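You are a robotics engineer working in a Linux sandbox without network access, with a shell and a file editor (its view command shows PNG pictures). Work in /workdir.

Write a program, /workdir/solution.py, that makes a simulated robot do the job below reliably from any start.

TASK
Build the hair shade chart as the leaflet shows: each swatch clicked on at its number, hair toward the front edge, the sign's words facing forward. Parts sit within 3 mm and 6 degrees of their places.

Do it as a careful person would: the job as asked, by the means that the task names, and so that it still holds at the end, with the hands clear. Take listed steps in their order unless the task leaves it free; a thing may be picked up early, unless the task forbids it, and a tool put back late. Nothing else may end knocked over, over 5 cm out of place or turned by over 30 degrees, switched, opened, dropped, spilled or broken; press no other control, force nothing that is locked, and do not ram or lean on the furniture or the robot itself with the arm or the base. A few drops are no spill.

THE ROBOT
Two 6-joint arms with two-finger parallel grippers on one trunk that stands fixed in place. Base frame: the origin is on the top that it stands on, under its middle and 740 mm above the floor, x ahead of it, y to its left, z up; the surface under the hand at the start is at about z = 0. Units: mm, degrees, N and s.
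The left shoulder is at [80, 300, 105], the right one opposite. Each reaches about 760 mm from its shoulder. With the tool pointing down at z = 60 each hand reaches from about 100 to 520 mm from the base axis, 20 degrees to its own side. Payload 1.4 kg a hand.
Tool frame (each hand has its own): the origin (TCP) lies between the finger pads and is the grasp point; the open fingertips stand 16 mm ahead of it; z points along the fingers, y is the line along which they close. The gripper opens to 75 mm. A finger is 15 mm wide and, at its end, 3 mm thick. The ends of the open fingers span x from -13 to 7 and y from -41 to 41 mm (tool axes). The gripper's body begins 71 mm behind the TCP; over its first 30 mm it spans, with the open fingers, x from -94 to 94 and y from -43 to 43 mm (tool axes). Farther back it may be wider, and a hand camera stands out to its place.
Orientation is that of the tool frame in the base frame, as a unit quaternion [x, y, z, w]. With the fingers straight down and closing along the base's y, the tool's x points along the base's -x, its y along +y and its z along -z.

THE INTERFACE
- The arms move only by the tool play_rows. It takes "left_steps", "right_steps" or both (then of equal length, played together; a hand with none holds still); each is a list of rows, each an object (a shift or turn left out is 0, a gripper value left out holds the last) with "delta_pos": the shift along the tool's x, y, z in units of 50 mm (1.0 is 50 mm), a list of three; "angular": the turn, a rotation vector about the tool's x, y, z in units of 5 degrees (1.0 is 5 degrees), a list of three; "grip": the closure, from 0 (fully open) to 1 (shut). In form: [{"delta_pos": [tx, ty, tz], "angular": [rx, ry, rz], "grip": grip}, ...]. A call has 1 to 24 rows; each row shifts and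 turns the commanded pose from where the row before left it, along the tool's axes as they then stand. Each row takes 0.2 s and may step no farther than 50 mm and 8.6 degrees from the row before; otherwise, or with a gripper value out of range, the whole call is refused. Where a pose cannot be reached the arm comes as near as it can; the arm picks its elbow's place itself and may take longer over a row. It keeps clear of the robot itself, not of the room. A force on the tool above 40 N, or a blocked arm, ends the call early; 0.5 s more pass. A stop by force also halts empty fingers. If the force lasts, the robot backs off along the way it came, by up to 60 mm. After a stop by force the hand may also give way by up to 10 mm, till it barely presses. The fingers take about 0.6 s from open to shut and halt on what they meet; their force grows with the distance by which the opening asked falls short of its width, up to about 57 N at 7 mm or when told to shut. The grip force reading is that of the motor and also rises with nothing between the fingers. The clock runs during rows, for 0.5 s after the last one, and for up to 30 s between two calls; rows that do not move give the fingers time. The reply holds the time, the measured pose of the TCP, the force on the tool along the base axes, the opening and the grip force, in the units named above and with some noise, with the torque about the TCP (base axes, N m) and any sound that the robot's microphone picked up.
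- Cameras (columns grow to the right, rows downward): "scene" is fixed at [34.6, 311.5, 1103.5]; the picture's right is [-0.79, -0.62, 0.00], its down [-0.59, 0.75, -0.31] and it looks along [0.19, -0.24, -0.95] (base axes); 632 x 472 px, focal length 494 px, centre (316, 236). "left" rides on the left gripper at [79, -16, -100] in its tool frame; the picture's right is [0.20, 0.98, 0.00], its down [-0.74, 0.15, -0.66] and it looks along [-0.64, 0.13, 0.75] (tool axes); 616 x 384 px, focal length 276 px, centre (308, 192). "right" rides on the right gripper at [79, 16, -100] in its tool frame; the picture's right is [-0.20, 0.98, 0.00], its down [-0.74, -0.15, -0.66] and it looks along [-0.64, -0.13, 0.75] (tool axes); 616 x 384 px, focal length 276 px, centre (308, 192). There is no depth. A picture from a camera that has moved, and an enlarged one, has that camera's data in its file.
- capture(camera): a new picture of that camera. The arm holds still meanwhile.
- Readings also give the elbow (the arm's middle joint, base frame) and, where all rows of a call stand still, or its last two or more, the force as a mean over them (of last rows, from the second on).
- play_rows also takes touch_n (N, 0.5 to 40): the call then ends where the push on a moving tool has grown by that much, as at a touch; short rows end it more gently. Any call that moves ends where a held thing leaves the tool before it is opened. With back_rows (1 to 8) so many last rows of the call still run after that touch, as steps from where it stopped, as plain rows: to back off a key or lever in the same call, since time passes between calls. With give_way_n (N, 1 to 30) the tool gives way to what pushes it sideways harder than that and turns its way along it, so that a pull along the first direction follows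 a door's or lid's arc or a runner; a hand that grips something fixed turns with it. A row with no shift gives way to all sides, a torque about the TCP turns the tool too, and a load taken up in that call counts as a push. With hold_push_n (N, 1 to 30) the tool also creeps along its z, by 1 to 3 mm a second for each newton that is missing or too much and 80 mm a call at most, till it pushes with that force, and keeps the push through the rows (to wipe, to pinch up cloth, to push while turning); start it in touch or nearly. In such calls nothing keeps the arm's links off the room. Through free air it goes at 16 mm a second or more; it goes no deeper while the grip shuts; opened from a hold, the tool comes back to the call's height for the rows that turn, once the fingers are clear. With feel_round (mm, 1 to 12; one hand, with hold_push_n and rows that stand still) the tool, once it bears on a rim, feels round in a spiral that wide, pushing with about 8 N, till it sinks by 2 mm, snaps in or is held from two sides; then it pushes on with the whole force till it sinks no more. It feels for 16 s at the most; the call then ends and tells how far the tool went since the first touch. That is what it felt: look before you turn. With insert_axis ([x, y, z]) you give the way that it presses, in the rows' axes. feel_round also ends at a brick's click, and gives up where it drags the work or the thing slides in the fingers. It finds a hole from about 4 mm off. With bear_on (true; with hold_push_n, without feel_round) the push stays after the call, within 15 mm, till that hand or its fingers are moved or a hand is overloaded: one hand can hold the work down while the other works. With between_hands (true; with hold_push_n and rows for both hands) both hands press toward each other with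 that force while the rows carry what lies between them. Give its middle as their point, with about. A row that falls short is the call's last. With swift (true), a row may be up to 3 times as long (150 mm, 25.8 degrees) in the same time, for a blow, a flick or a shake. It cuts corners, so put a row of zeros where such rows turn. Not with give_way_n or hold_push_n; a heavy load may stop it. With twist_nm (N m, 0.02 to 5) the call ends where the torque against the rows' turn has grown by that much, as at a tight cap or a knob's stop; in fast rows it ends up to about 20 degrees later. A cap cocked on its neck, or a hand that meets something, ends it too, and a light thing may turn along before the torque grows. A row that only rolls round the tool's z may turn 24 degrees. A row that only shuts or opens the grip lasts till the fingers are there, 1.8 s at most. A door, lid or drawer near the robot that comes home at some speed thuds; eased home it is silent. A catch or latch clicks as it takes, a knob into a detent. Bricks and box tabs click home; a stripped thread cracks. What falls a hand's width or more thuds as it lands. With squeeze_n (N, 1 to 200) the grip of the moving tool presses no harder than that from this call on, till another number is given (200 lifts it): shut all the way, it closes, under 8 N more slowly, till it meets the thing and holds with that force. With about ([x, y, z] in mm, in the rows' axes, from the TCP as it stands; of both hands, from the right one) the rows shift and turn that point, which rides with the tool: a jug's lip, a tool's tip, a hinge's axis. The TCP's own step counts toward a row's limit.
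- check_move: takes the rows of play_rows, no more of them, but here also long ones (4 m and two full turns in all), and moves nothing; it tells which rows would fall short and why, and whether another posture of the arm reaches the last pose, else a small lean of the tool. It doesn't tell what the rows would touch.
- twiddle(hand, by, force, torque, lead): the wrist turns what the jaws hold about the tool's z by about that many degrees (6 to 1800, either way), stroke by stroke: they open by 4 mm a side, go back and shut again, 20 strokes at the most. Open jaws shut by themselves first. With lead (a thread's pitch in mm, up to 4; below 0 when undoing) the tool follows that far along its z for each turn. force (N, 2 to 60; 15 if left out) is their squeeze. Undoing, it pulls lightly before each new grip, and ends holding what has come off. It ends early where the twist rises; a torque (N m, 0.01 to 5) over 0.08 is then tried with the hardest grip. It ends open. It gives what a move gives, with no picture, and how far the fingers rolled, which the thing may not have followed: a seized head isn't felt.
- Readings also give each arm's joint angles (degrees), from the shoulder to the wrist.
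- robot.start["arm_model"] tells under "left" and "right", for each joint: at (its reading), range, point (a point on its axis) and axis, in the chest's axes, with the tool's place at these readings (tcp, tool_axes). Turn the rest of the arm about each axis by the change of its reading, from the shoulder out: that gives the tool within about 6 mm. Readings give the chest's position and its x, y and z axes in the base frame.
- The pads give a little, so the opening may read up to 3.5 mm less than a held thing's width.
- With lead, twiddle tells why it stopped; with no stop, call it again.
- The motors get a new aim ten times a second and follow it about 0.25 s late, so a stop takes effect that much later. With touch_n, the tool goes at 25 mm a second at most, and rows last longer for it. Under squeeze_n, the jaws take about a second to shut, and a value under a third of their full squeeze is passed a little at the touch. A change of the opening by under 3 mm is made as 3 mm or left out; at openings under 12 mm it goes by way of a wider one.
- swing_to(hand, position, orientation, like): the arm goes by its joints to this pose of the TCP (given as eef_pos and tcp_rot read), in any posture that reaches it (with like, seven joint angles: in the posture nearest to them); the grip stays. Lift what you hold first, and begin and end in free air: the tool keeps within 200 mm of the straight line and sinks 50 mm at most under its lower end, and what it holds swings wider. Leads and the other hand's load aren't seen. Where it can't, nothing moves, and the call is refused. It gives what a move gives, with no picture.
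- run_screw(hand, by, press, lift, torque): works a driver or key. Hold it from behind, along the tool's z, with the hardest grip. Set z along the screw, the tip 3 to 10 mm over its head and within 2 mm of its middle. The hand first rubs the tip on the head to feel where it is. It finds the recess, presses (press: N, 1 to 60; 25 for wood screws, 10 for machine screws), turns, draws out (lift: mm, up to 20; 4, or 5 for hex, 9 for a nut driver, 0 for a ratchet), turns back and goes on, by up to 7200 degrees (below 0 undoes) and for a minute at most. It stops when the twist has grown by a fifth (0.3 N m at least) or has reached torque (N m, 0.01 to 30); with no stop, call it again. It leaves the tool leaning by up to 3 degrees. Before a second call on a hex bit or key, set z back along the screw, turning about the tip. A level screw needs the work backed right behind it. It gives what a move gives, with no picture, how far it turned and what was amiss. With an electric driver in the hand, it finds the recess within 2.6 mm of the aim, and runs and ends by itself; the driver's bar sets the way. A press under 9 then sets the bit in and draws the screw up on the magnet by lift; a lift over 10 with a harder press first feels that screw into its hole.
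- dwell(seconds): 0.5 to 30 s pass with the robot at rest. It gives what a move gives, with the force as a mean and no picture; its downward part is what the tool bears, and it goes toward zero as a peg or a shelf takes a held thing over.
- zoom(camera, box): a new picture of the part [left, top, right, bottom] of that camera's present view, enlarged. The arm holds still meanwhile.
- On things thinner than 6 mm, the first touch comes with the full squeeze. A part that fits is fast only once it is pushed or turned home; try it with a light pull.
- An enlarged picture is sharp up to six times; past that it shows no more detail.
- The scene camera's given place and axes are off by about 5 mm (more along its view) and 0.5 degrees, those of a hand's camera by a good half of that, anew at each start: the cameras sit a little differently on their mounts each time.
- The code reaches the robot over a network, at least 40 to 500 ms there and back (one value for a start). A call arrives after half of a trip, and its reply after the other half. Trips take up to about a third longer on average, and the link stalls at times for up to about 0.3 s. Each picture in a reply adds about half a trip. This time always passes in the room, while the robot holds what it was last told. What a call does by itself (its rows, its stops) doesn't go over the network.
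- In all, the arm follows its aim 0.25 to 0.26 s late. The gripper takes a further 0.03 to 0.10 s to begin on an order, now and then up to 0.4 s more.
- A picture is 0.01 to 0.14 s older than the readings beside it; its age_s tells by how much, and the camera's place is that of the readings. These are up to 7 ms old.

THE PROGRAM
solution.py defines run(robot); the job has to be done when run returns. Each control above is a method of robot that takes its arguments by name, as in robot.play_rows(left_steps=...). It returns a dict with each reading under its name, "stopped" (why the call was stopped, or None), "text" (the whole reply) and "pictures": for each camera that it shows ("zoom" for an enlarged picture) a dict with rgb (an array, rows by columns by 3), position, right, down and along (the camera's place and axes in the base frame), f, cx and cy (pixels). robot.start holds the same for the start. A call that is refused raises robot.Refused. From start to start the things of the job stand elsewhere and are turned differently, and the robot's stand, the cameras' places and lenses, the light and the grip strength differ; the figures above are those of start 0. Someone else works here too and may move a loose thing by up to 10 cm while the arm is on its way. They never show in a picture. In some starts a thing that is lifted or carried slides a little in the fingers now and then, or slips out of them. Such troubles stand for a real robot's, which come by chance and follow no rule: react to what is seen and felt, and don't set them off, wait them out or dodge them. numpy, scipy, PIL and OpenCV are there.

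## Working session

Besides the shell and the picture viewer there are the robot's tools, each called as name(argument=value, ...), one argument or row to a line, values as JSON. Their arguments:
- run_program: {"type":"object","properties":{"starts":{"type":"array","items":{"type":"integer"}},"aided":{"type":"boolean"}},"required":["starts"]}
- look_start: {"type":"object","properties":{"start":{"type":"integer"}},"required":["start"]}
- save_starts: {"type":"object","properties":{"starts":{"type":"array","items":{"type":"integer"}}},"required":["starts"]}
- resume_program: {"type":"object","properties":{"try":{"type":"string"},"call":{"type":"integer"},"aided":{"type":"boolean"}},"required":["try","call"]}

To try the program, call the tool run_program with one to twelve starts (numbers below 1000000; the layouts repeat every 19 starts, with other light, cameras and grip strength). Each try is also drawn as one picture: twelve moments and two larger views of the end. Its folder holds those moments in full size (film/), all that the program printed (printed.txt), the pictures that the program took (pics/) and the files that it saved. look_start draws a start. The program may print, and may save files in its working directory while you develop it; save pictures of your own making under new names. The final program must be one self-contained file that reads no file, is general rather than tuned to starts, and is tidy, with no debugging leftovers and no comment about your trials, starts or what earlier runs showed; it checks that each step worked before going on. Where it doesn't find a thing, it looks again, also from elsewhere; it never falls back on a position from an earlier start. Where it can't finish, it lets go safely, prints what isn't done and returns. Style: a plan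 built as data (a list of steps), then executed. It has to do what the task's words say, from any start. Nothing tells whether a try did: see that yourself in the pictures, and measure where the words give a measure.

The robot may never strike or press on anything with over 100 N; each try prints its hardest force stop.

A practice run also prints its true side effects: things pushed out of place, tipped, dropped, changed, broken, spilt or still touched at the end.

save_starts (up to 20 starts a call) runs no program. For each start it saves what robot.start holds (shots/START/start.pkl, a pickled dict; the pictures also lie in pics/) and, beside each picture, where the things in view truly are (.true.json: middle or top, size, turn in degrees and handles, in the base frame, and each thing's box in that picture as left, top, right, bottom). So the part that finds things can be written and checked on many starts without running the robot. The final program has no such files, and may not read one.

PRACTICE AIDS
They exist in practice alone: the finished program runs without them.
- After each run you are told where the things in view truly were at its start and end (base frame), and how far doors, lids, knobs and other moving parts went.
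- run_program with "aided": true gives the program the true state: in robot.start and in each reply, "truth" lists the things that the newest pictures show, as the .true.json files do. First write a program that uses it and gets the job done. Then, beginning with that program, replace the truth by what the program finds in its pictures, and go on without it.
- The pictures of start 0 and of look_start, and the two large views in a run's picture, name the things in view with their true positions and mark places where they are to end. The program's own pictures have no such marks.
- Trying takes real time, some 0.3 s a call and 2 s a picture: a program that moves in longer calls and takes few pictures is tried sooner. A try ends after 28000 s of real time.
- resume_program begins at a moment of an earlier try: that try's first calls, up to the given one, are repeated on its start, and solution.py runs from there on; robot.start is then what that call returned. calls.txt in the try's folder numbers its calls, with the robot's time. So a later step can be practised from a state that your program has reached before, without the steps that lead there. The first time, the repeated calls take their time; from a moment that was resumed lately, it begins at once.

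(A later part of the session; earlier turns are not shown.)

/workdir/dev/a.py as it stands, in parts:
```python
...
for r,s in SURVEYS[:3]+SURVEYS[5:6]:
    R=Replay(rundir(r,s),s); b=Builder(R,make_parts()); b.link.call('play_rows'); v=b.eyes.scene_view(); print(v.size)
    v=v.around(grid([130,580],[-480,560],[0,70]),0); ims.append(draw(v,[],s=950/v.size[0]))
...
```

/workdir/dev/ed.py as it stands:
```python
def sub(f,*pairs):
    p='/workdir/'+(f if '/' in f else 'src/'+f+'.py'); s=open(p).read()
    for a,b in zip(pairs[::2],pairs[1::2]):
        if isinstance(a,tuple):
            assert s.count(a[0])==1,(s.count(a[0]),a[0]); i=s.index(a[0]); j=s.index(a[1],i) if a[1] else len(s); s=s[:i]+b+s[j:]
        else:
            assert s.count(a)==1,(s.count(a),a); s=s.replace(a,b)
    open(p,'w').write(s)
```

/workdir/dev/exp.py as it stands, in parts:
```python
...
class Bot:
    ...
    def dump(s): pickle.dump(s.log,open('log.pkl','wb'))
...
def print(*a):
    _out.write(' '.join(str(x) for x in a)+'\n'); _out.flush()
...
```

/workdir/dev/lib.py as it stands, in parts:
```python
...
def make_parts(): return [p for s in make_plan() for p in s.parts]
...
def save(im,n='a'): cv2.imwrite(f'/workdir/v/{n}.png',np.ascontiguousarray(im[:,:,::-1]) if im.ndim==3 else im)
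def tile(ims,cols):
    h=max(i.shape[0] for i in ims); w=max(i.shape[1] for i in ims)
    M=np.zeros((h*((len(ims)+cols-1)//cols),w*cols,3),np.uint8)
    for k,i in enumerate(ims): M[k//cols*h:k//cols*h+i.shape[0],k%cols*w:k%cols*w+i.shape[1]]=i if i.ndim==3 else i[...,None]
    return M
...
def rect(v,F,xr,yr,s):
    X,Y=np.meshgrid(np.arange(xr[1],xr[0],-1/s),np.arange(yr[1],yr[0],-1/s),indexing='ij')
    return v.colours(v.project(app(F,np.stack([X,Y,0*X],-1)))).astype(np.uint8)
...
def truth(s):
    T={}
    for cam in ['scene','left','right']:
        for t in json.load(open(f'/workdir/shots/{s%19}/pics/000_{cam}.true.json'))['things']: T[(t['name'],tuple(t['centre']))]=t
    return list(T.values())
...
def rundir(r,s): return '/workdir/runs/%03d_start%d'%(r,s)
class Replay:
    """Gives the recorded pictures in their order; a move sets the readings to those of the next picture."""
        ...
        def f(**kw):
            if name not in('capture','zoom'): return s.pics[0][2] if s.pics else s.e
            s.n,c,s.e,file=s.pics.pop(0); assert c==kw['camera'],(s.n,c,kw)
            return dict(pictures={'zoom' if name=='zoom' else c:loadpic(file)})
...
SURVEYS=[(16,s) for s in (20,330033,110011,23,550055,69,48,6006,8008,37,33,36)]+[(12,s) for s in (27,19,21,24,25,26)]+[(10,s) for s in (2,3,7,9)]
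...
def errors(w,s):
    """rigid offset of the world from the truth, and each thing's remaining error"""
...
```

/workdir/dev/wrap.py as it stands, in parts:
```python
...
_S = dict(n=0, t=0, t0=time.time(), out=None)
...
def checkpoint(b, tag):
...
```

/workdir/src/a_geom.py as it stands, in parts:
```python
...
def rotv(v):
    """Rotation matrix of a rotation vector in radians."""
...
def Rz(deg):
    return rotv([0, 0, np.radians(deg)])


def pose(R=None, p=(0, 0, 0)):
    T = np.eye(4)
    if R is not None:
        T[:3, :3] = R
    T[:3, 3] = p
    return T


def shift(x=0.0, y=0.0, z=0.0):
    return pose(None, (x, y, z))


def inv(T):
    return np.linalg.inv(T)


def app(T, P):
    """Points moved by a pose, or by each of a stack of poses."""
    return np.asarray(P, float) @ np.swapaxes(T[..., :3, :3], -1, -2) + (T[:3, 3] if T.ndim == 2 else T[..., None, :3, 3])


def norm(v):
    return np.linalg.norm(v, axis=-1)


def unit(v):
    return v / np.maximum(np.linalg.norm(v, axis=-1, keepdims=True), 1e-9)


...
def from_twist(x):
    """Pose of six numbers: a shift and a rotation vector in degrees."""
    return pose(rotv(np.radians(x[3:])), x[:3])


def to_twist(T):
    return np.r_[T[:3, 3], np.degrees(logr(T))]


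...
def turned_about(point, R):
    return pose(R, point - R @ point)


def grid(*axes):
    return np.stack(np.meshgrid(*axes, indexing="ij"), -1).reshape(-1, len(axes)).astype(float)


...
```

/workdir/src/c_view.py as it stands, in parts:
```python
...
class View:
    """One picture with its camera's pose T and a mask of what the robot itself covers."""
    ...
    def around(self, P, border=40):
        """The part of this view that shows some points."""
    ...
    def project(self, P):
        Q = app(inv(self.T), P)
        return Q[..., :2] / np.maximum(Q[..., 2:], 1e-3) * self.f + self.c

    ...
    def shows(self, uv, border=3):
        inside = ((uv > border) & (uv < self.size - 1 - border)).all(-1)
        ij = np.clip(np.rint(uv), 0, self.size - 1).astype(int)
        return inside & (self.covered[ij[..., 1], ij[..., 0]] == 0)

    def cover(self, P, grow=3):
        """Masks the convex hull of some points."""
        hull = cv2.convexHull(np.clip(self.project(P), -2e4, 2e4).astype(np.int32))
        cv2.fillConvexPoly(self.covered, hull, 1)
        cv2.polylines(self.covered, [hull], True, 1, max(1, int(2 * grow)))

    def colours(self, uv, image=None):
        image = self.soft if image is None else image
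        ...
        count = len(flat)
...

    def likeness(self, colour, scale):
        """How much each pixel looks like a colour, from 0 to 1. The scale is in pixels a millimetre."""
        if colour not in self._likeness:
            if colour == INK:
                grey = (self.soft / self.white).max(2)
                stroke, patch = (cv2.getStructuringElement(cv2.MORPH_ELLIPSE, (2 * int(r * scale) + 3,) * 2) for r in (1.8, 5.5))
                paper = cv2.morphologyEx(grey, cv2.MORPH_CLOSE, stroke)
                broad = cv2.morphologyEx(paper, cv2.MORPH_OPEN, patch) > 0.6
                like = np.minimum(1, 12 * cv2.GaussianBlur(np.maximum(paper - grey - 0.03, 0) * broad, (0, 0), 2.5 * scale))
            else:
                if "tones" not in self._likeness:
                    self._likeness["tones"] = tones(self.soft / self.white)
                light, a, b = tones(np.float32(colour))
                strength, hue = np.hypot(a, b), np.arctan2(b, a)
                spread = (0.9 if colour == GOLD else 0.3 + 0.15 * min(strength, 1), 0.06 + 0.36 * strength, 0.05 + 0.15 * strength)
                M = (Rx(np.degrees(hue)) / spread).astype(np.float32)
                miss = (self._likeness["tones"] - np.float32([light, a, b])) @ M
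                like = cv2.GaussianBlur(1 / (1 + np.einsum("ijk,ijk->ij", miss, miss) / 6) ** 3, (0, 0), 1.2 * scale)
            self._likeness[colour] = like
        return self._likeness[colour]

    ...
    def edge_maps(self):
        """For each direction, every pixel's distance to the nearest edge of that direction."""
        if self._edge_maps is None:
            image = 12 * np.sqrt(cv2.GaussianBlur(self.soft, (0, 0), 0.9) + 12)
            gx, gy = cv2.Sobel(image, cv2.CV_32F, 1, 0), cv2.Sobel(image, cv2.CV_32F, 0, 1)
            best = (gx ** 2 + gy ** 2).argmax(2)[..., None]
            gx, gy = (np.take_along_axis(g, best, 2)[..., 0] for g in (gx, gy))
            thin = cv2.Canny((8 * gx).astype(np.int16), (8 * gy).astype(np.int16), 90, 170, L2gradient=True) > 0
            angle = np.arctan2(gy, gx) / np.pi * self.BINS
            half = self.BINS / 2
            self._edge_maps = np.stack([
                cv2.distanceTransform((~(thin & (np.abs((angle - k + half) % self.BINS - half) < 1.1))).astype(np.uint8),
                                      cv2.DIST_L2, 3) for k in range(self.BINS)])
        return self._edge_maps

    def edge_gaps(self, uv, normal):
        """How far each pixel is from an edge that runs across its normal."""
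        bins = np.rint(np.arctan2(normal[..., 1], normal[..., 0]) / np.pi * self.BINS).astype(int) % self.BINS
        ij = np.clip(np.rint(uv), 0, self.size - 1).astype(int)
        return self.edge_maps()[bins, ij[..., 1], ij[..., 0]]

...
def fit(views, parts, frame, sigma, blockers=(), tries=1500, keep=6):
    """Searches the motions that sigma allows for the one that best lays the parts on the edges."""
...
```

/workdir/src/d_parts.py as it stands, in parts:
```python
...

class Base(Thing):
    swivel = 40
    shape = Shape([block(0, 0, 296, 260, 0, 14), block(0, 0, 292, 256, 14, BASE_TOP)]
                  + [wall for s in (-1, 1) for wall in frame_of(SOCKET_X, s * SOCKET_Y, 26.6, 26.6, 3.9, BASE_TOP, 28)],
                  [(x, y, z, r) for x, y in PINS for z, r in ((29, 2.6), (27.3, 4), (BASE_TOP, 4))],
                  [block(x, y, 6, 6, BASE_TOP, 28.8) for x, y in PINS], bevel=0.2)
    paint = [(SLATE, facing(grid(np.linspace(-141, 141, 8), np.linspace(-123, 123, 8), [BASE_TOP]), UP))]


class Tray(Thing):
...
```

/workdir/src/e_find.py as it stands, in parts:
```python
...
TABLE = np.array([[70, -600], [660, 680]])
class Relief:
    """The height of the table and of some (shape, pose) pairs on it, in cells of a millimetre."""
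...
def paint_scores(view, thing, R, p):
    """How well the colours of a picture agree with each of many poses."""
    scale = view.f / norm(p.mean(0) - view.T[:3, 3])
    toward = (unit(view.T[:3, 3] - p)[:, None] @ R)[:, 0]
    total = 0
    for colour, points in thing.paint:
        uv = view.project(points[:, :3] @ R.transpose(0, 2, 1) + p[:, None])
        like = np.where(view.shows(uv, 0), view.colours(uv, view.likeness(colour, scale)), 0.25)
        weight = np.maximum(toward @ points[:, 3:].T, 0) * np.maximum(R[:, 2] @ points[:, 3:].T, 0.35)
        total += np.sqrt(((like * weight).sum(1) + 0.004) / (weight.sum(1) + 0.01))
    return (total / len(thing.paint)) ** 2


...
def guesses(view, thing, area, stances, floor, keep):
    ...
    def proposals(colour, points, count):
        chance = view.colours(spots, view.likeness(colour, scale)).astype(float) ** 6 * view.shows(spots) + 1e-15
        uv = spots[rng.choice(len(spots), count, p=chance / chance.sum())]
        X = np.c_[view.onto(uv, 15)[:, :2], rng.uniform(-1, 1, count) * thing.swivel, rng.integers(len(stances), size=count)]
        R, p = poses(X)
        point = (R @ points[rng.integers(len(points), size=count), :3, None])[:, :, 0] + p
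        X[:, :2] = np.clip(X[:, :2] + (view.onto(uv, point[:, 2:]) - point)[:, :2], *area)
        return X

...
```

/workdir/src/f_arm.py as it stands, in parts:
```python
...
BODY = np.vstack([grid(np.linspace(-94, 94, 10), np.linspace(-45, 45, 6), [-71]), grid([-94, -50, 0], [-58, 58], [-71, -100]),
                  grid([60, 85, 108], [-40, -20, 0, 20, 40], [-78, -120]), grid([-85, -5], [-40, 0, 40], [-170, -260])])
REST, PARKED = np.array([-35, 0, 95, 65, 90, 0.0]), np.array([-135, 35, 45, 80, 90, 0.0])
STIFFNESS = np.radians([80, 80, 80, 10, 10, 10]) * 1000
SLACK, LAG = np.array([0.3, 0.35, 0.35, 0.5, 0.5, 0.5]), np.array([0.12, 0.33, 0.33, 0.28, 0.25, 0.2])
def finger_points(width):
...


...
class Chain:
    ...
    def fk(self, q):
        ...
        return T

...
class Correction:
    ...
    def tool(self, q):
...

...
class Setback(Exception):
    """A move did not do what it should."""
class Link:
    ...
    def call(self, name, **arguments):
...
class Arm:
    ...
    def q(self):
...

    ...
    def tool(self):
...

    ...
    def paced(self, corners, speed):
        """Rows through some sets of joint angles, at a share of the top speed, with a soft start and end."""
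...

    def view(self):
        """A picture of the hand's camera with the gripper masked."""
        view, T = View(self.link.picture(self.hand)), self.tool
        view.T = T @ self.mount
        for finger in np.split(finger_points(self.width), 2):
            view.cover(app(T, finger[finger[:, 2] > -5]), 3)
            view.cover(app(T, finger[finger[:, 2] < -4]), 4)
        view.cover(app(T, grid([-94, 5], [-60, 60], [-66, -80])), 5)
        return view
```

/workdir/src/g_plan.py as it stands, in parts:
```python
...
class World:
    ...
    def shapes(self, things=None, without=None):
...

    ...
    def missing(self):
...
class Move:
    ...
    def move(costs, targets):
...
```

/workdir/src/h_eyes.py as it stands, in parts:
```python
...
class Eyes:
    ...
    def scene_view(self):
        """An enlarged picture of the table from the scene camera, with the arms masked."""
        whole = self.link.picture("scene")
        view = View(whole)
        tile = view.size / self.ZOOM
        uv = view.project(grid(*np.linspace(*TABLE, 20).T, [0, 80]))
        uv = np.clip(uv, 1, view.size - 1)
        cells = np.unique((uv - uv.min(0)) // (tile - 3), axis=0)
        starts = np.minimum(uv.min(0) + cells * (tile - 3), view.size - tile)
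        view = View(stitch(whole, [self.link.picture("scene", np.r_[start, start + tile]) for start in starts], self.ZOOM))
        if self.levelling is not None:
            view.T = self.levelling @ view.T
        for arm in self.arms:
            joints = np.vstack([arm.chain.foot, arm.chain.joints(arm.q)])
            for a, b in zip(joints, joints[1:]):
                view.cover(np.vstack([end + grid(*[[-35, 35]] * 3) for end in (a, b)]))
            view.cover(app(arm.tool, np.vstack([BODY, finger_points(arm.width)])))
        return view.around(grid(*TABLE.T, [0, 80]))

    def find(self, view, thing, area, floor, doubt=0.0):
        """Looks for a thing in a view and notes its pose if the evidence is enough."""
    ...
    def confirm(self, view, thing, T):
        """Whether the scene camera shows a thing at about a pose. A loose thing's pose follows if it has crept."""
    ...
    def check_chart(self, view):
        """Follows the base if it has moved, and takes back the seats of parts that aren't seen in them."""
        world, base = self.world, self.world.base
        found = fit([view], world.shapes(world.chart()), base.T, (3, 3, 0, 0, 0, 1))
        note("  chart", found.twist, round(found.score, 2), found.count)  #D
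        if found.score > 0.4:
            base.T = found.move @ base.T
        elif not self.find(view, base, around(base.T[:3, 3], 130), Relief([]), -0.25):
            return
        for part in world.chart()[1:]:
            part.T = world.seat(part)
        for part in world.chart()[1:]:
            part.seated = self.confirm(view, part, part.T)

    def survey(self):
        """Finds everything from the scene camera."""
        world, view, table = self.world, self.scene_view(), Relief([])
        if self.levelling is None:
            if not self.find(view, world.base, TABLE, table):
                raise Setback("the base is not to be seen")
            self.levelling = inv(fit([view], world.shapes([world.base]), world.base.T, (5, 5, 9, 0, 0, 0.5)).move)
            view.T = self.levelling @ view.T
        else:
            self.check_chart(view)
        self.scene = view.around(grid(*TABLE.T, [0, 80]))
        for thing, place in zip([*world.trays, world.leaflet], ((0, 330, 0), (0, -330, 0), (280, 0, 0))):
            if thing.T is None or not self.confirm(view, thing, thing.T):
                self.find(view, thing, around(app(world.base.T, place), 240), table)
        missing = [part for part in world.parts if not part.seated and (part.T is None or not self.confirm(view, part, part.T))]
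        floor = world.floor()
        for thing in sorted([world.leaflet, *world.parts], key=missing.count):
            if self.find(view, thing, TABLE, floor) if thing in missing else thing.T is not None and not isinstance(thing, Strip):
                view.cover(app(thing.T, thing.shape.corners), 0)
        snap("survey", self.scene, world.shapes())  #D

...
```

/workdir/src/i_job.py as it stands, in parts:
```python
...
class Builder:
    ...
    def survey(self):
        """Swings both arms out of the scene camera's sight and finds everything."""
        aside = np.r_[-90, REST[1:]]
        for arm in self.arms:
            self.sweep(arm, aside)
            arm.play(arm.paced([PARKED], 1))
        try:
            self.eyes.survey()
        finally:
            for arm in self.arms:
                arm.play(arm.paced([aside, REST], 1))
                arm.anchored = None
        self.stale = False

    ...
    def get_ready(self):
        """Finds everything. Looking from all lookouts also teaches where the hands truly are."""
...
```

View /workdir/v/a.png

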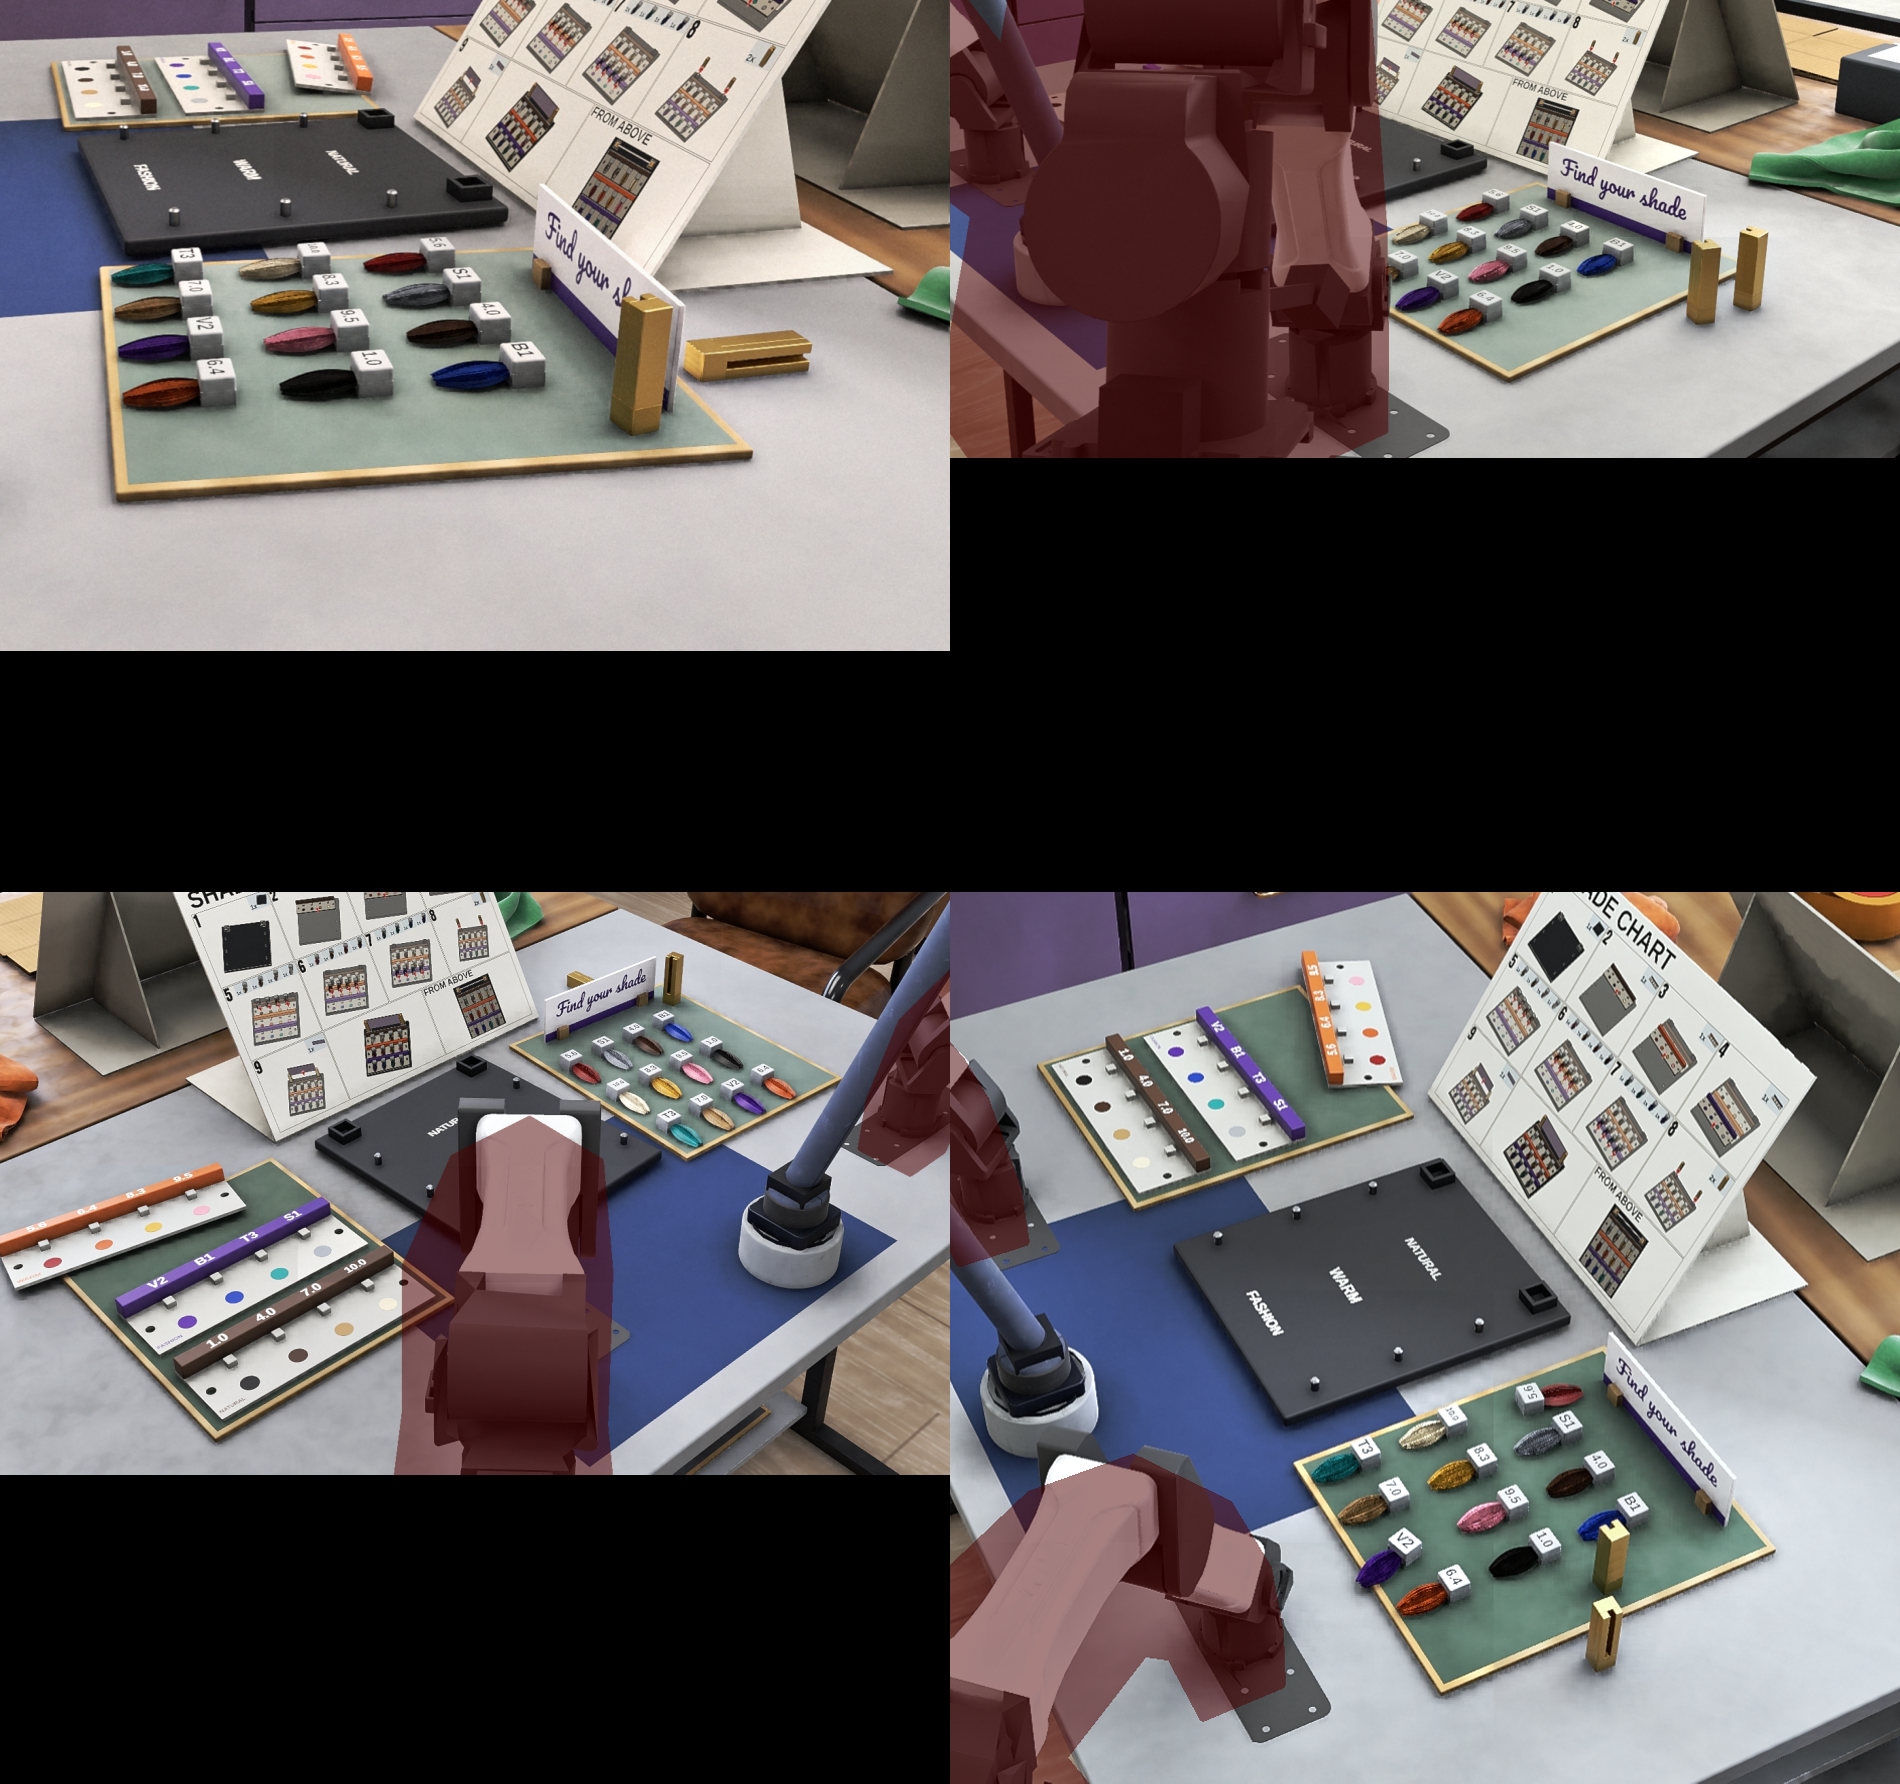

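```bash
cd /workdir/dev; python - <<'E'
exec(open('ed.py').read())
sub('c_view','''            self._likeness[colour] = like
''','''            self._likeness[colour] = np.uint8(255 * like)
''','How much each pixel looks like a colour, from 0 to 1.','How much each pixel looks like a colour, from 0 to 255.',
('''            self._edge_maps = np.stack([''','''        return self._edge_maps'''),'''            blank = (np.uint8(~(thin & (np.abs((angle - k + half) % self.BINS - half) < 1.1))) for k in range(self.BINS))
            self._edge_maps = np.stack([cv2.convertScaleAbs(cv2.distanceTransform(b, cv2.DIST_L2, 3), alpha=4) for b in blank])
''',"every pixel's distance to the nearest edge of that direction.","every pixel's distance to the nearest edge of that direction, in quarter pixels.",
"return self.edge_maps()[bins, ij[..., 1], ij[..., 0]]","return self.edge_maps()[bins, ij[..., 1], ij[..., 0]] / 4")
sub('e_find',"view.colours(uv, view.likeness(colour, scale)), 0.25)","view.colours(uv, view.likeness(colour, scale)) / 255, 0.25)",
"view.colours(spots, view.likeness(colour, scale)).astype(float) ** 6","(view.colours(spots, view.likeness(colour, scale)) / 255) ** 6")
sub('d_parts','''class Base(Thing):
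    swivel = 40''','''class Base(Thing):
    swivel, proof = 40, 0.8''')
sub('h_eyes',"around(base.T[:3, 3], 130), Relief([]), -0.25)","around(base.T[:3, 3], 130), Relief([]))",
('''        for arm in self.arms:
            joints = np''','''        return view.around(grid(*TABLE'''),'''        for arm in self.arms:
            arm.mask(view, arm.q)
''',
('''    def survey(self):''','''        missing = [part'''),'''    def hideout(self, arm):
        """The joint angles at which an arm hides least of the table from the scene camera."""
        def hidden(q):
            view = View(self.link.robot.start["pictures"]["scene"])
            arm.mask(view, q)
            crowded = norm(arm.chain.fk(q)[:3, 3] - view.T[:3, 3]) < 300
            return np.round(crowded - view.shows(view.project(grid(*np.linspace((170, -450), (550, 530), 25).T, [0]))).mean(), 2)

        return min(HIDEOUTS, key=hidden)

    def level(self, view, flats):
        """The motion that corrects a camera's height and tilt, as told by flat things of known size."""
        eye = shift(*view.T[:3, 3])
        fits = [fit([view], [flat], eye, (60, 60, 10, 0.9, 0.9, 3), tries=0) for flat in flats]
        weights = [inv(found.cov[2:5, 2:5]) for found in fits]
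        error = inv(sum(weights)) @ sum(weight @ found.twist[2:5] for weight, found in zip(weights, fits))
        note("  level", error, [(f.twist[2:5], round(f.score, 2)) for f in fits])  #D
        return eye @ inv(eye @ from_twist(np.r_[0, 0, error, 0]))

    def survey(self):
        """Finds everything from the scene camera."""
        world, view, table = self.world, self.scene_view(), Relief([])
        furniture = list(zip([world.base, *world.trays, world.leaflet], ((0, 0, 0), (0, 330, 0), (0, -330, 0), (280, 0, 0))))
        if self.levelling is None:
            if not self.find(view, world.base, TABLE, table):
                raise Setback("the base is not to be seen")
            for thing, place in furniture[1:3]:
                self.find(view, thing, around(app(world.base.T, place), 240), table)
            self.levelling = self.level(view, world.shapes())
            view.T = self.levelling @ view.T
        else:
            self.check_chart(view)
            furniture = [(thing, place) for thing, place in furniture[1:] if thing.T is None or not self.confirm(view, thing, thing.T)]
        for thing, place in furniture:
            self.find(view, thing, around(app(world.base.T, place), 240), table)
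        self.scene = view.around(grid(*TABLE.T, [0, 80]))
''')
sub('f_arm','''REST, PARKED = np.array([-35, 0, 95, 65, 90, 0.0]), np.array([-135, 35, 45, 80, 90, 0.0])
''','''REST = np.array([-35, 0, 95, 65, 90, 0.0])
HIDEOUTS = [np.r_[turn, bends] for turn in (-135, -112, -90, -68) for bends in ((35, 45, 80, 90, 0.0), REST[1:])]
''','''    def view(self):''','''    def mask(self, view, q):
        """Masks the arm, at some joint angles, in another camera's view."""
        joints = np.vstack([self.chain.foot, self.chain.joints(q)])
        for a, b in zip(joints, joints[1:]):
            view.cover(np.vstack([end + grid(*[[-38, 38]] * 3) @ Rz(self.chain.side * q[0]).T for end in (a, b)]))
        view.cover(app(self.correction.tool(q), np.vstack([BODY, finger_points(self.width)])))

    def view(self):''')
sub('i_job',"arm.paced([PARKED], 1)","arm.paced([self.eyes.hideout(arm)], 1)")
E
cat > sv.py <<'E'
exec(open('lib.py').read())
import resource
def one(r,s,look=True):
    global note
    log=open(f'/workdir/v/sv_{s}.txt','w')
    def note(*a): print(*a,file=log,flush=True)
    R=Replay(rundir(r,s),s); b=Builder(R,make_parts()); t=time.process_time()
    try:
        b.survey(); miss=[p.name for p in b.world.things if p.T is None]; t1=time.process_time()-t
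        b.survey=lambda:None
        if look: b.get_ready()
    except Setback as e: print(s,e); return
    del b.survey
    off,E=errors(b.world,s); e=np.array(list(E.values())); ok=norm(e)<5
    print(s,'off',np.round(off,1),'rms',np.round(np.sqrt((e[ok]**2).mean(0)),1),'missed',miss,'still',[p.name for p in b.world.missing()],'bad',{k:np.round(v) for k,v in E.items() if norm(v)>=5},'cpu %.0f+%.0f'%(t1,time.process_time()-t-t1),'MB',resource.getrusage(0).ru_maxrss//1000,flush=True)
    os.makedirs(f'/workdir/v/w{s}',exist_ok=True); os.chdir(f'/workdir/v/w{s}'); os.system('rm -f *.pkl'); _S['robot']=R; checkpoint(b,'')
if __name__=='__main__':
    a=sys.argv[1]
    for r,s in (SURVEYS[int(a[1])::2] if a[0]=='h' else [x for x in SURVEYS if str(x[1]) in a.split(',')]): one(r,s,len(sys.argv)>2)
E
python -m cProfile -o /tmp/prof sv.py 20 look & python sv.py 26 look; wait; python -c "
import pstats; pstats.Stats('/tmp/prof').sort_stats('tottime').print_stats(14)" | tail -18 | cut -c1-150; cut -c1-170 ../v/sv_20.txt; grep level ../v/sv_26.txt
```

```text
26 off [22.9  2.9  0.2] rms [0.4 2.  0.4] missed ['swatch 10.0'] still [] bad {'swatch B1': array([  0., -52.,   0.]), 'swatch T3': array([ 0., 54.,  0.]), 'swatch S1': array([ 0., 53.,  0.])} cpu 43+11 MB 513
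20 off [13.6  5.5 -0.1] rms [0.2 3.2 1.3] missed ['left tray', 'right tray', 'swatch 1.0', 'swatch 4.0', 'swatch 7.0', 'swatch 10.0', 'swatch 5.6', 'swatch 6.4', 'swatch 8.3', 'swatch 9.5', 'swatch V2', 'swatch B1', 'swatch T3'] still ['swatch 6.4'] bad {'base': array([ -7., -11.,  -1.]), 'natural strip': array([-2., 12., -6.]), 'warm strip': array([ 2., 10., -5.]), 'fashion strip': array([ 0., 11., -6.]), 'swatch 1.0': array([ 4., -3., -6.]), 'swatch 4.0': array([ 2., -0., -6.]), 'swatch 7.0': array([ 8., 51., -6.]), 'swatch 10.0': array([ 3., -4., -6.]), 'swatch 8.3': array([ 3., -3., -6.]), 'swatch 9.5': array([ 3., -5., -6.]), 'swatch V2': array([ 4., -4., -6.]), 'swatch B1': array([ -1., -54.,  -6.]), 'swatch T3': array([-13.,  50.,  -6.]), 'swatch S1': array([ -6., -52.,  -6.]), 'left post': array([-4., -2., -6.]), 'right post': array([-10., -12.,  -0.]), 'sign': array([ 1.,  8., -6.])} cpu 99+110 MB 350

   ncalls  tottime  percall  cumtime  percall filename:lineno(function)
   444198   21.619    0.000   21.619    0.000 {method 'reduce' of 'numpy.ufunc' objects}
   204237   14.536    0.000   15.212    0.000 /workdir/src/a_geom.py:58(app)
    71515   13.204    0.000   27.330    0.000 /workdir/src/c_view.py:40(project)
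    39632    8.731    0.000   21.785    0.001 /workdir/src/c_view.py:50(shows)
      954    7.386    0.008   14.883    0.016 /workdir/src/e_find.py:94(best_apart)
     1984    7.069    0.004   32.630    0.016 /workdir/src/e_find.py:56(paint_scores)
     5213    6.663    0.001   39.922    0.008 /workdir/src/c_view.py:170(refine)
    22732    6.062    0.000   18.146    0.001 /workdir/src/c_view.py:148(crossings)
    33431    4.376    0.000    4.376    0.000 {remap}
     2385    4.356    0.002   14.222    0.006 /workdir/src/e_find.py:72(<genexpr>)
     4959    4.194    0.001   14.564    0.003 /workdir/src/c_view.py:124(edge_gaps)
     9405    3.885    0.000    3.885    0.000 /workdir/src/c_view.py:120(<genexpr>)


  find base [349.79 119.96   0.  ] 3 0 [0.61 0.47 0.  ]
  find left tray [344.98 441.14  -0.  ] 0 0 [0.34 0.47 0.  ]
  find right tray [ 336.87 -187.9    -0.  ] -4 0 [0.36 0.42 0.  ]
  level [ 9.62 -0.17  0.22] [(array([ 9.62, -0.17,  0.22]), np.float64(0.59))]
  find base [345.25 104.75  -0.  ] 3 0 [0.59 0.59 0.  ]
  find left tray [345.21 432.25  -0.  ] -1 0 [0.32 0.41 0.  ]
  find right tray [ 336.98 -197.97    0.  ] -4 0 [0.37 0.44 0.  ]
  find leaflet [532.19  71.23   4.5 ] 0 60 [0.27 0.66 0.  ]
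  find natural strip [239.18 447.91  -0.  ] 0 0 [0.62 0.58 0.  ]
  find warm strip [499.86 498.84   2.27] -11 6 [0.62 0.72 0.  ]
  find fashion strip [349.35 446.81  -0.  ] -1 0 [0.65 0.57 0.  ]
  find swatch 1.0 [ 320.08 -237.7     0.98] -4 2 [ 0.58  0.77 -0.09]
  find swatch 4.0 [ 410.61 -188.6     0.43] -4 2 [ 0.62  0.81 -0.01]
  find swatch 7.0 [488.54 -82.35  11.  ] 62 90 [0.58 0.47 0.  ]
  find swatch 10.0 [505.2  -48.59  11.  ] 63 90 [0.49 0.62 0.  ]
  find swatch 5.6 [ 233.88 -231.52    0.7 ] -4 3 [0.5  0.82 0.12]
  find swatch 6.4 [ 233.9  -231.51    0.7 ] -4 3 [ 0.58  0.82 -0.03]
  find swatch 8.3 [ 327.46 -129.25    0.58] -5 3 [0.55 0.8  0.09]
  find swatch 9.5 [ 323.93 -183.08    0.59] -4 2 [0.6  0.8  0.07]
  find swatch V2 [ 237.64 -176.3     0.06] -4 3 [ 0.47  0.83 -0.07]
  find swatch B1 [ 406.54 -243.34    1.01] -5 3 [ 0.56  0.83 -0.04]
  find swatch T3 [244.36 -69.54  17.  ] -47 180 [0.41 0.64 0.13]
  find swatch S1 [ 414.37 -134.61    0.46] -4 3 [0.61 0.81 0.18]
  find left post [ 443.88 -300.2    -0.  ] -171 0 [0.69 0.81 0.35]
  find right post [ 504.07 -256.62    9.  ] 1 90 [0.65 0.73 0.35]
  find sign [ 480.39 -187.05   -0.  ] -3 0 [0.58 0.6  0.26]
  rough [-38.75  -6.54 -16.64   1.18  10.98   3.72]
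  look right False [ -0.16  -2.8  -10.22   2.19  -0.72   0.88] sigma [3.  3.  3.  0.8 0.8 0.8] 0.37 798
  find swatch 1.0 [ 529.67 -115.47    9.5 ] 138 90 [ 0.59  0.86 -0.06]
  find swatch 4.0 [ 415.53 -188.76   -0.  ] -4 0 [0.72 0.64 0.5 ]
  find swatch 7.0 [ 487.19 -220.61   -0.  ] -87 0 [ 0.64  0.74 -0.17]
  find swatch 10.0 [ 512.47 -247.2    11.  ] 94 90 [ 0.72  0.8  -0.31]
  find swatch 5.6 [418.39 -79.17   2.11] -4 7 [0.77 0.77 0.31]
  find swatch 6.4 [500.01 -92.09   9.5 ] -79 90 [ 0.55  0.76 -0.21]
  find swatch 8.3 [499.75 -92.15   9.5 ] -76 90 [ 0.56  0.75 -0.14]
  find swatch 9.5 [ 488.55 -220.62   -0.  ] -85 0 [ 0.65  0.77 -0.13]
  find swatch V2 [ 516.66 -125.23    9.5 ] -178 90 [ 0.52  0.95 -0.55]
  find swatch B1 [ 412.68 -243.48   -0.  ] -6 0 [0.73 0.66 0.54]
  find swatch T3 [ 413.17 -244.05   -0.  ] 179 0 [0.55 0.54 0.24]
  look right False [ 0.11  1.79 -0.59  0.38 -0.34  0.21] sigma [5.37 4.98 2.7  0.7  0.77 0.63] 0.22 1283
  look right False [-19.27 -24.42 -13.73   2.24   8.    -1.24] sigma [13.42 12.44  6.75  1.76  1.93  1.57] 0.44 1319
  find swatch 1.0 [ 248.82 -128.73   -0.  ] -3 0 [0.63 0.8  0.38]
  find swatch 7.0 [252.47 -75.    -0.  ] -4 0 [0.64 0.88 0.17]
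  find swatch 10.0 [336.9  -81.44  -0.  ] -4 0 [0.67 0.89 0.59]
  find swatch 6.4 [ 244.71 -182.07    2.42] -4 3 [ 0.62  0.89 -0.04]
  find swatch 8.3 [ 334.01 -134.64   -0.  ] -5 0 [0.77 0.81 0.58]
  find swatch 9.5 [ 330.96 -188.46   -0.  ] -3 0 [0.75 0.84 0.52]
  find swatch V2 [ 245.28 -182.9    -0.  ] -3 0 [0.62 0.72 0.61]
  find swatch T3 [251.53 -64.19  11.  ] -4 90 [0.61 0.75 0.  ]
  look right False [ 0.31 -6.67  5.19 -1.95  1.26  1.28] sigma [3.62 3.74 2.95 0.74 0.74 0.63] 0.31 1137
  look right False [ -4.87 -10.19  15.96  -3.58   3.15  -0.81] sigma [9.05 9.35 7.38 1.85 1.86 1.57] 0.36 1248
  find swatch 6.4 [325.38 -82.95  -0.  ] -5 0 [0.5  0.86 0.14]
  find swatch T3 [231.74 -75.86  -0.  ] -4 0 [0.48 0.92 0.45]
  rough [-3.61 34.16  2.74  3.29 -1.61  4.96]
  look left False [-1.65  2.29  7.06  0.07 -0.58 -0.14] sigma [3.  3.  3.  0.8 0.8 0.8] 0.37 1379
  find swatch 6.4 [564.14 206.46  -0.  ] 63 0 [ 0.43  0.77 -0.15]
  look left False [ 7.32 19.12  2.82 -0.07 -0.4  -0.35] sigma [5.22 4.85 2.89 0.66 0.68 0.58] 0.31 2085
  look left False [ 24.2   21.57 -20.84   3.9    0.82   1.84] sigma [13.04 12.12  7.24  1.66  1.7   1.45] 0.48 1929
  find swatch 6.4 [253.36 -75.04   0.63] -4 4 [0.48 0.95 0.04]
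  look left False [ 9.13 -2.36  6.67  0.83  0.04  2.09] sigma [3.79 3.72 3.09 0.75 0.74 0.62] 0.48 1477
  find swatch 6.4 [ 491.38 -318.48   17.  ] 0 180 [0.44 0.89 0.06]
== CHECKPOINT  real 164 cpu 211
  level [17.11 -0.46  0.38] [(array([-7.24, -0.3 , -0.98]), np.float64(0.65)), (array([26.5 ,  0.15,  1.03]), np.float64(0.76)), (array([ 7.02, -1.01,  0.01]), np.float64(0.68))]
```

```bash
cd /workdir/dev; python -c "
import json; t=json.load(open('../shots/20/pics/000_scene.true.json'))['things']; print(t[0],t[8])"
cat > lv.py <<'E'
exec(open('lib.py').read())
def note(*a): pass
out={}
for r,s in SURVEYS[int(sys.argv[1])::2]:
    if s==330033: continue
    R=Replay(rundir(r,s),s); b=Builder(R,make_parts()); b.link.call('play_rows'); v=b.eyes.scene_view(); w=b.world; table=Relief([]); Tray.proof=0.6
    b.eyes.find(v,w.base,TABLE,table)
    for t,y in zip(w.trays,(330,-330)): b.eyes.find(v,t,around(app(w.base.T,(0,y,0)),240),table)
    parts=[]
    for t in truth(s):
        sh={'base':Base,'strip':Strip,'swatch':Swatch}.get(t['name'].split()[-1])
        if sh and (sh is not Strip or t['centre'][2]==16):
            T=pose(Rz(t['yaw_deg']+90 if 'yaw_deg' in t else t['yaw']+90),t['centre'])@shift(20*(sh is Swatch)); T[2,3]=6*(sh is not Base); parts.append((sh.shape,T))
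    eye=shift(*v.T[:3,3]); a,c=unit(parts[0][1][:3,3]-eye[:3,3]),unit(w.base.T[:3,3]-eye[:3,3]); M=turned_about(eye[:3,3],rotv(np.cross(a,c)))
    f=fit([v],[(x,M@T) for x,T in parts],pose(v.T[:3,:3],w.base.T[:3,3]),(2,2,12,.7,.7,.7),tries=4000); M=f.move@M
    tw=to_twist(inv(eye)@M@eye)
    fits=[fit([v],[x],eye,(200,200,40,4,4,6),tries=0) for x in w.shapes()]
    print(s,'el %.0f'%np.degrees(np.arcsin(-c[2])),'%.2f'%f.score,np.round(tw,2),'|',*[np.round(g.twist[3:5]-tw[3:5],2) for g in fits],'dz',np.round([app(inv(M)@g.move,x[1][:3,3])[2] for g,x in zip(fits,w.shapes())],1),'sd',np.sqrt(np.diag(fits[0].cov))[3:5],flush=True)
    v._likeness={}; v._edge_maps=None; v.soft=None
    pickle.dump(dict(v=v.__dict__,M=M,flats=[g.move@x[1] for g,x in zip(fits,w.shapes())],found=[x[1] for x in w.shapes()]),open(f'/workdir/v/lv{s}.pkl','wb'))
E
python lv.py 0 > /tmp/o0 & python lv.py 1 > /tmp/o1; wait; cat /tmp/o0 /tmp/o1 | tr -s ' '
```

```text
{'name': 'chart base', 'centre': [339.0, 110.0, 15.0], 'size': [260.0, 296.0, 29.0], 'yaw': -87.0, 'tilt': 0, 'foot_top_z': [0.0, 29.0], 'box': [255, 237, 441, 301]} {'name': 'hair swatch', 'centre': [381.0, -193.0, 14.0], 'size': [24.0, 60.0, 17.0], 'yaw': -93.0, 'tilt': 1, 'foot_top_z': [5.0, 23.0], 'box': [397, 321, 443, 340]}
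20 el 19 0.63 [ 2.97 0.95 4.01 0. 0.1 -0.31] | [-0.18 0.12] [0.53 0.02] [1.15 0.15] dz [ 2.2 0.9 -8.3] sd [0.03 0.03]
110011 el 35 0.71 [ 1.08 -0.5 3.68 -0.07 0.03 0.05] | [-0.17 -0.02] [ 0.3 -0.7] [-0.58 0.49] dz [-1.1 -6.8 -0.9] sd [0.05 0.06]
550055 el 40 0.67 [-3.45 -3.18 5.98 -0.06 0.21 0.2 ] | [-0.1 0.2] [-0.19 0.1 ] [-1.29 -0.91] dz [2.7 2.2 7.5] sd [0.04 0.05]
48 el 70 0.70 [ 1.39 4.08 -3.83 -0.23 0.05 0.3 ] | [ 0.16 -0.48] [0.79 1. ] [-0.62 0.75] dz [-5. 13.7 8.1] sd [0.14 0.12]
8008 el 76 0.69 [-3.27 0.44 9.84 -0.02 0.04 -0.03] | [-0.1 0.06] [-2.04 -1.92] [-0.62 0.08] dz [ -1.3 -3.2 -15.4] sd [0.12 0.1 ]
33 el 76 0.67 [ 2.23 2.57 -1.49 -0.03 0.49 0.32] | [ 0.04 -0.13] [0.85 0.39] [-0.19 0.03] dz [-2.2 7.2 11. ] sd [0.14 0.11]
27 el 42 0.70 [-0.48 5.31 -5.44 -0.06 0.14 0.28] | [-0.11 -0.06] [-0.15 -0.07] [-0.36 -0.29] dz [ 4.5 16.1 15.4] sd [0.04 0.05]
21 el 75 0.71 [ 1.24 -0.92 -0.14 -0.16 0.09 0.14] | [ 0.11 -0.15] [0.98 0.67] [-0.67 -0.16] dz [-0.6 8.9 6.4] sd [0.15 0.14]
25 el 74 0.68 [-6.28 -3.12 2.83 0.13 0.32 0.01] | [-0.05 0.2 ] [1.43 0.85] [0.12 0.18] dz [-2.2 8.4 13.3] sd [0.13 0.11]
2 el 47 0.69 [-4.01 8.75 -6.87 0.01 -0.21 0.08] | [-0.04 -0.01] [0.04 0.05] [0.4 0.45] dz [ 4.4 15.9 10.6] sd [0.07 0.08]
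23 el 44 0.68 [-1.89 4.96 -2.46 -0.47 0.02 -0.21] | [-0.07 0.07] [0.54 0.18] [0.66 0.23] dz [2.4 1.8 3.1] sd [0.04 0.05]
69 el 43 0.67 [ 7.54 8.58 0.59 -0.22 -0.25 -0.21] | [ 0.03 -0.06] [0.48 0.13] [0.55 0.28] dz [3.7 4.8 5.5] sd [0.06 0.07]
6006 el 76 0.72 [-0.67 -5.71 -6.1 -0. -0.09 -0.24] | [-0.27 -0.31] [0.83 0.21] [-1.19 0.58] dz [-0.9 4.8 8.2] sd [0.17 0.16]
37 el 68 0.71 [ 5.07 -3.23 -7.33 0.28 -0.12 -0.28] | [-0.13 -0.3 ] [-0.07 1.16] [-0.74 0.41] dz [-1.8 13.5 7.2] sd [0.1 0.1]
36 el 72 0.74 [ 6.54 -2.96 -2.24 -0.17 -0.1 0.26] | [ 0.1 -0.5] [0.26 0.17] [-0.81 0.42] dz [-1.4 10.9 5.8] sd [0.13 0.12]
19 el 71 0.68 [-1.75 3.86 0.94 0.2 0.07 0. ] | [-0.22 -0.07] [0.54 1.45] [0.03 0.08] dz [-1.3 9.6 12.1] sd [0.11 0.12]
24 el 72 0.67 [ 0.61 -3.61 3.47 0.17 -0.07 -0.24] | [-0.1 -0.51] [0.51 1.13] [-1.53 0.34] dz [-2.8 8.9 -1. ] sd [0.13 0.12]
26 el 68 0.73 [-4.22 -6.57 -1.79 -0.3 -0.81 0.3 ] | [-0.04 -0.18] [0.43 1.89] [-2.17 1.21] dz [-3.6 12.9 -4.6] sd [0.12 0.1 ]Traceback (most recent call last):
  File "/workdir/dev/lv.py", line 6, in <module>
    R=Replay(rundir(r,s),s); b=Builder(R,make_parts()); b.link.call('play_rows'); v=b.eyes.scene_view(); w=b.world; table=Relief([]); Tray.proof=0.6
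                                                                                    ~~~~~~~~~~~~~~~~~^^
  File "/workdir/src/h_eyes.py", line 28, in scene_view
    view = View(stitch(whole, [self.link.picture("scene", np.r_[start, start + tile]) for start in starts], self.ZOOM))
                               ~~~~~~~~~~~~~~~~~^^^^^^^^^^^^^^^^^^^^^^^^^^^^^^^^^^^^^
  File "/workdir/src/f_arm.py", line 161, in picture
    return self.call("zoom", camera=camera, box=[float(b) for b in box])["pictures"]["zoom"]
           ~~~~~~~~~^^^^^^^^^^^^^^^^^^^^^^^^^^^^^^^^^^^^^^^^^^^^^^^^^^^^
  File "/workdir/src/f_arm.py", line 146, in call
    reply = getattr(self.robot, name)(**arguments)
  File "<string>", line 78, in f
AssertionError: (19, 'right', {'camera': 'scene', 'box': [416.3333333333333, 155.33333333333334, 627.0, 312.6666666666667]})
Traceback (most recent call last):
  File "/workdir/dev/lv.py", line 6, in <module>
    R=Replay(rundir(r,s),s); b=Builder(R,make_parts()); b.link.call('play_rows'); v=b.eyes.scene_view(); w=b.world; table=Relief([]); Tray.proof=0.6
                                                                                    ~~~~~~~~~~~~~~~~~^^
  File "/workdir/src/h_eyes.py", line 28, in scene_view
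    view = View(stitch(whole, [self.link.picture("scene", np.r_[start, start + tile]) for start in starts], self.ZOOM))
                               ~~~~~~~~~~~~~~~~~^^^^^^^^^^^^^^^^^^^^^^^^^^^^^^^^^^^^^
  File "/workdir/src/f_arm.py", line 161, in picture
    return self.call("zoom", camera=camera, box=[float(b) for b in box])["pictures"]["zoom"]
           ~~~~~~~~~^^^^^^^^^^^^^^^^^^^^^^^^^^^^^^^^^^^^^^^^^^^^^^^^^^^^
  File "/workdir/src/f_arm.py", line 146, in call
    reply = getattr(self.robot, name)(**arguments)
  File "<string>", line 78, in f
AssertionError: (19, 'right', {'camera': 'scene', 'box': [416.3333333333333, 1.0, 627.0, 158.33333333333334]})
```

```bash
cd /workdir/dev; cat > a.py <<'E'
exec(open('lib.py').read())
def load(s):
    d=pickle.load(open(f'/workdir/v/lv{s}.pkl','rb')); v=View.__new__(View); v.__dict__=d['v']; v.soft=v.rgb.astype(np.float32); v.T=inv(d['M'])@v.T; return v
ims=[]
for s,F in ((21,shift(335,380,6)),(21,shift(335,-240,6)),(6006,shift(335,-240,6)),(23,shift(335,-240,6))):
    v=load(s)
    for sx,sy in ((1,1),(1,-1),(-1,1),(-1,-1)):
        im=rect(v,F,(sx*160-15,sx*160+15),(sy*135-15,sy*135+15),10)
        for k in range(0,300,50): cv2.line(im,(k,0),(k,300),(255,0,0) if k==150 else (0,255,255),1); cv2.line(im,(0,k),(300,k),(255,0,0) if k==150 else (0,255,255),1)
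        ims.append(im)
save(tile(ims,4))
E
python a.py
```

```text
(no output)
```

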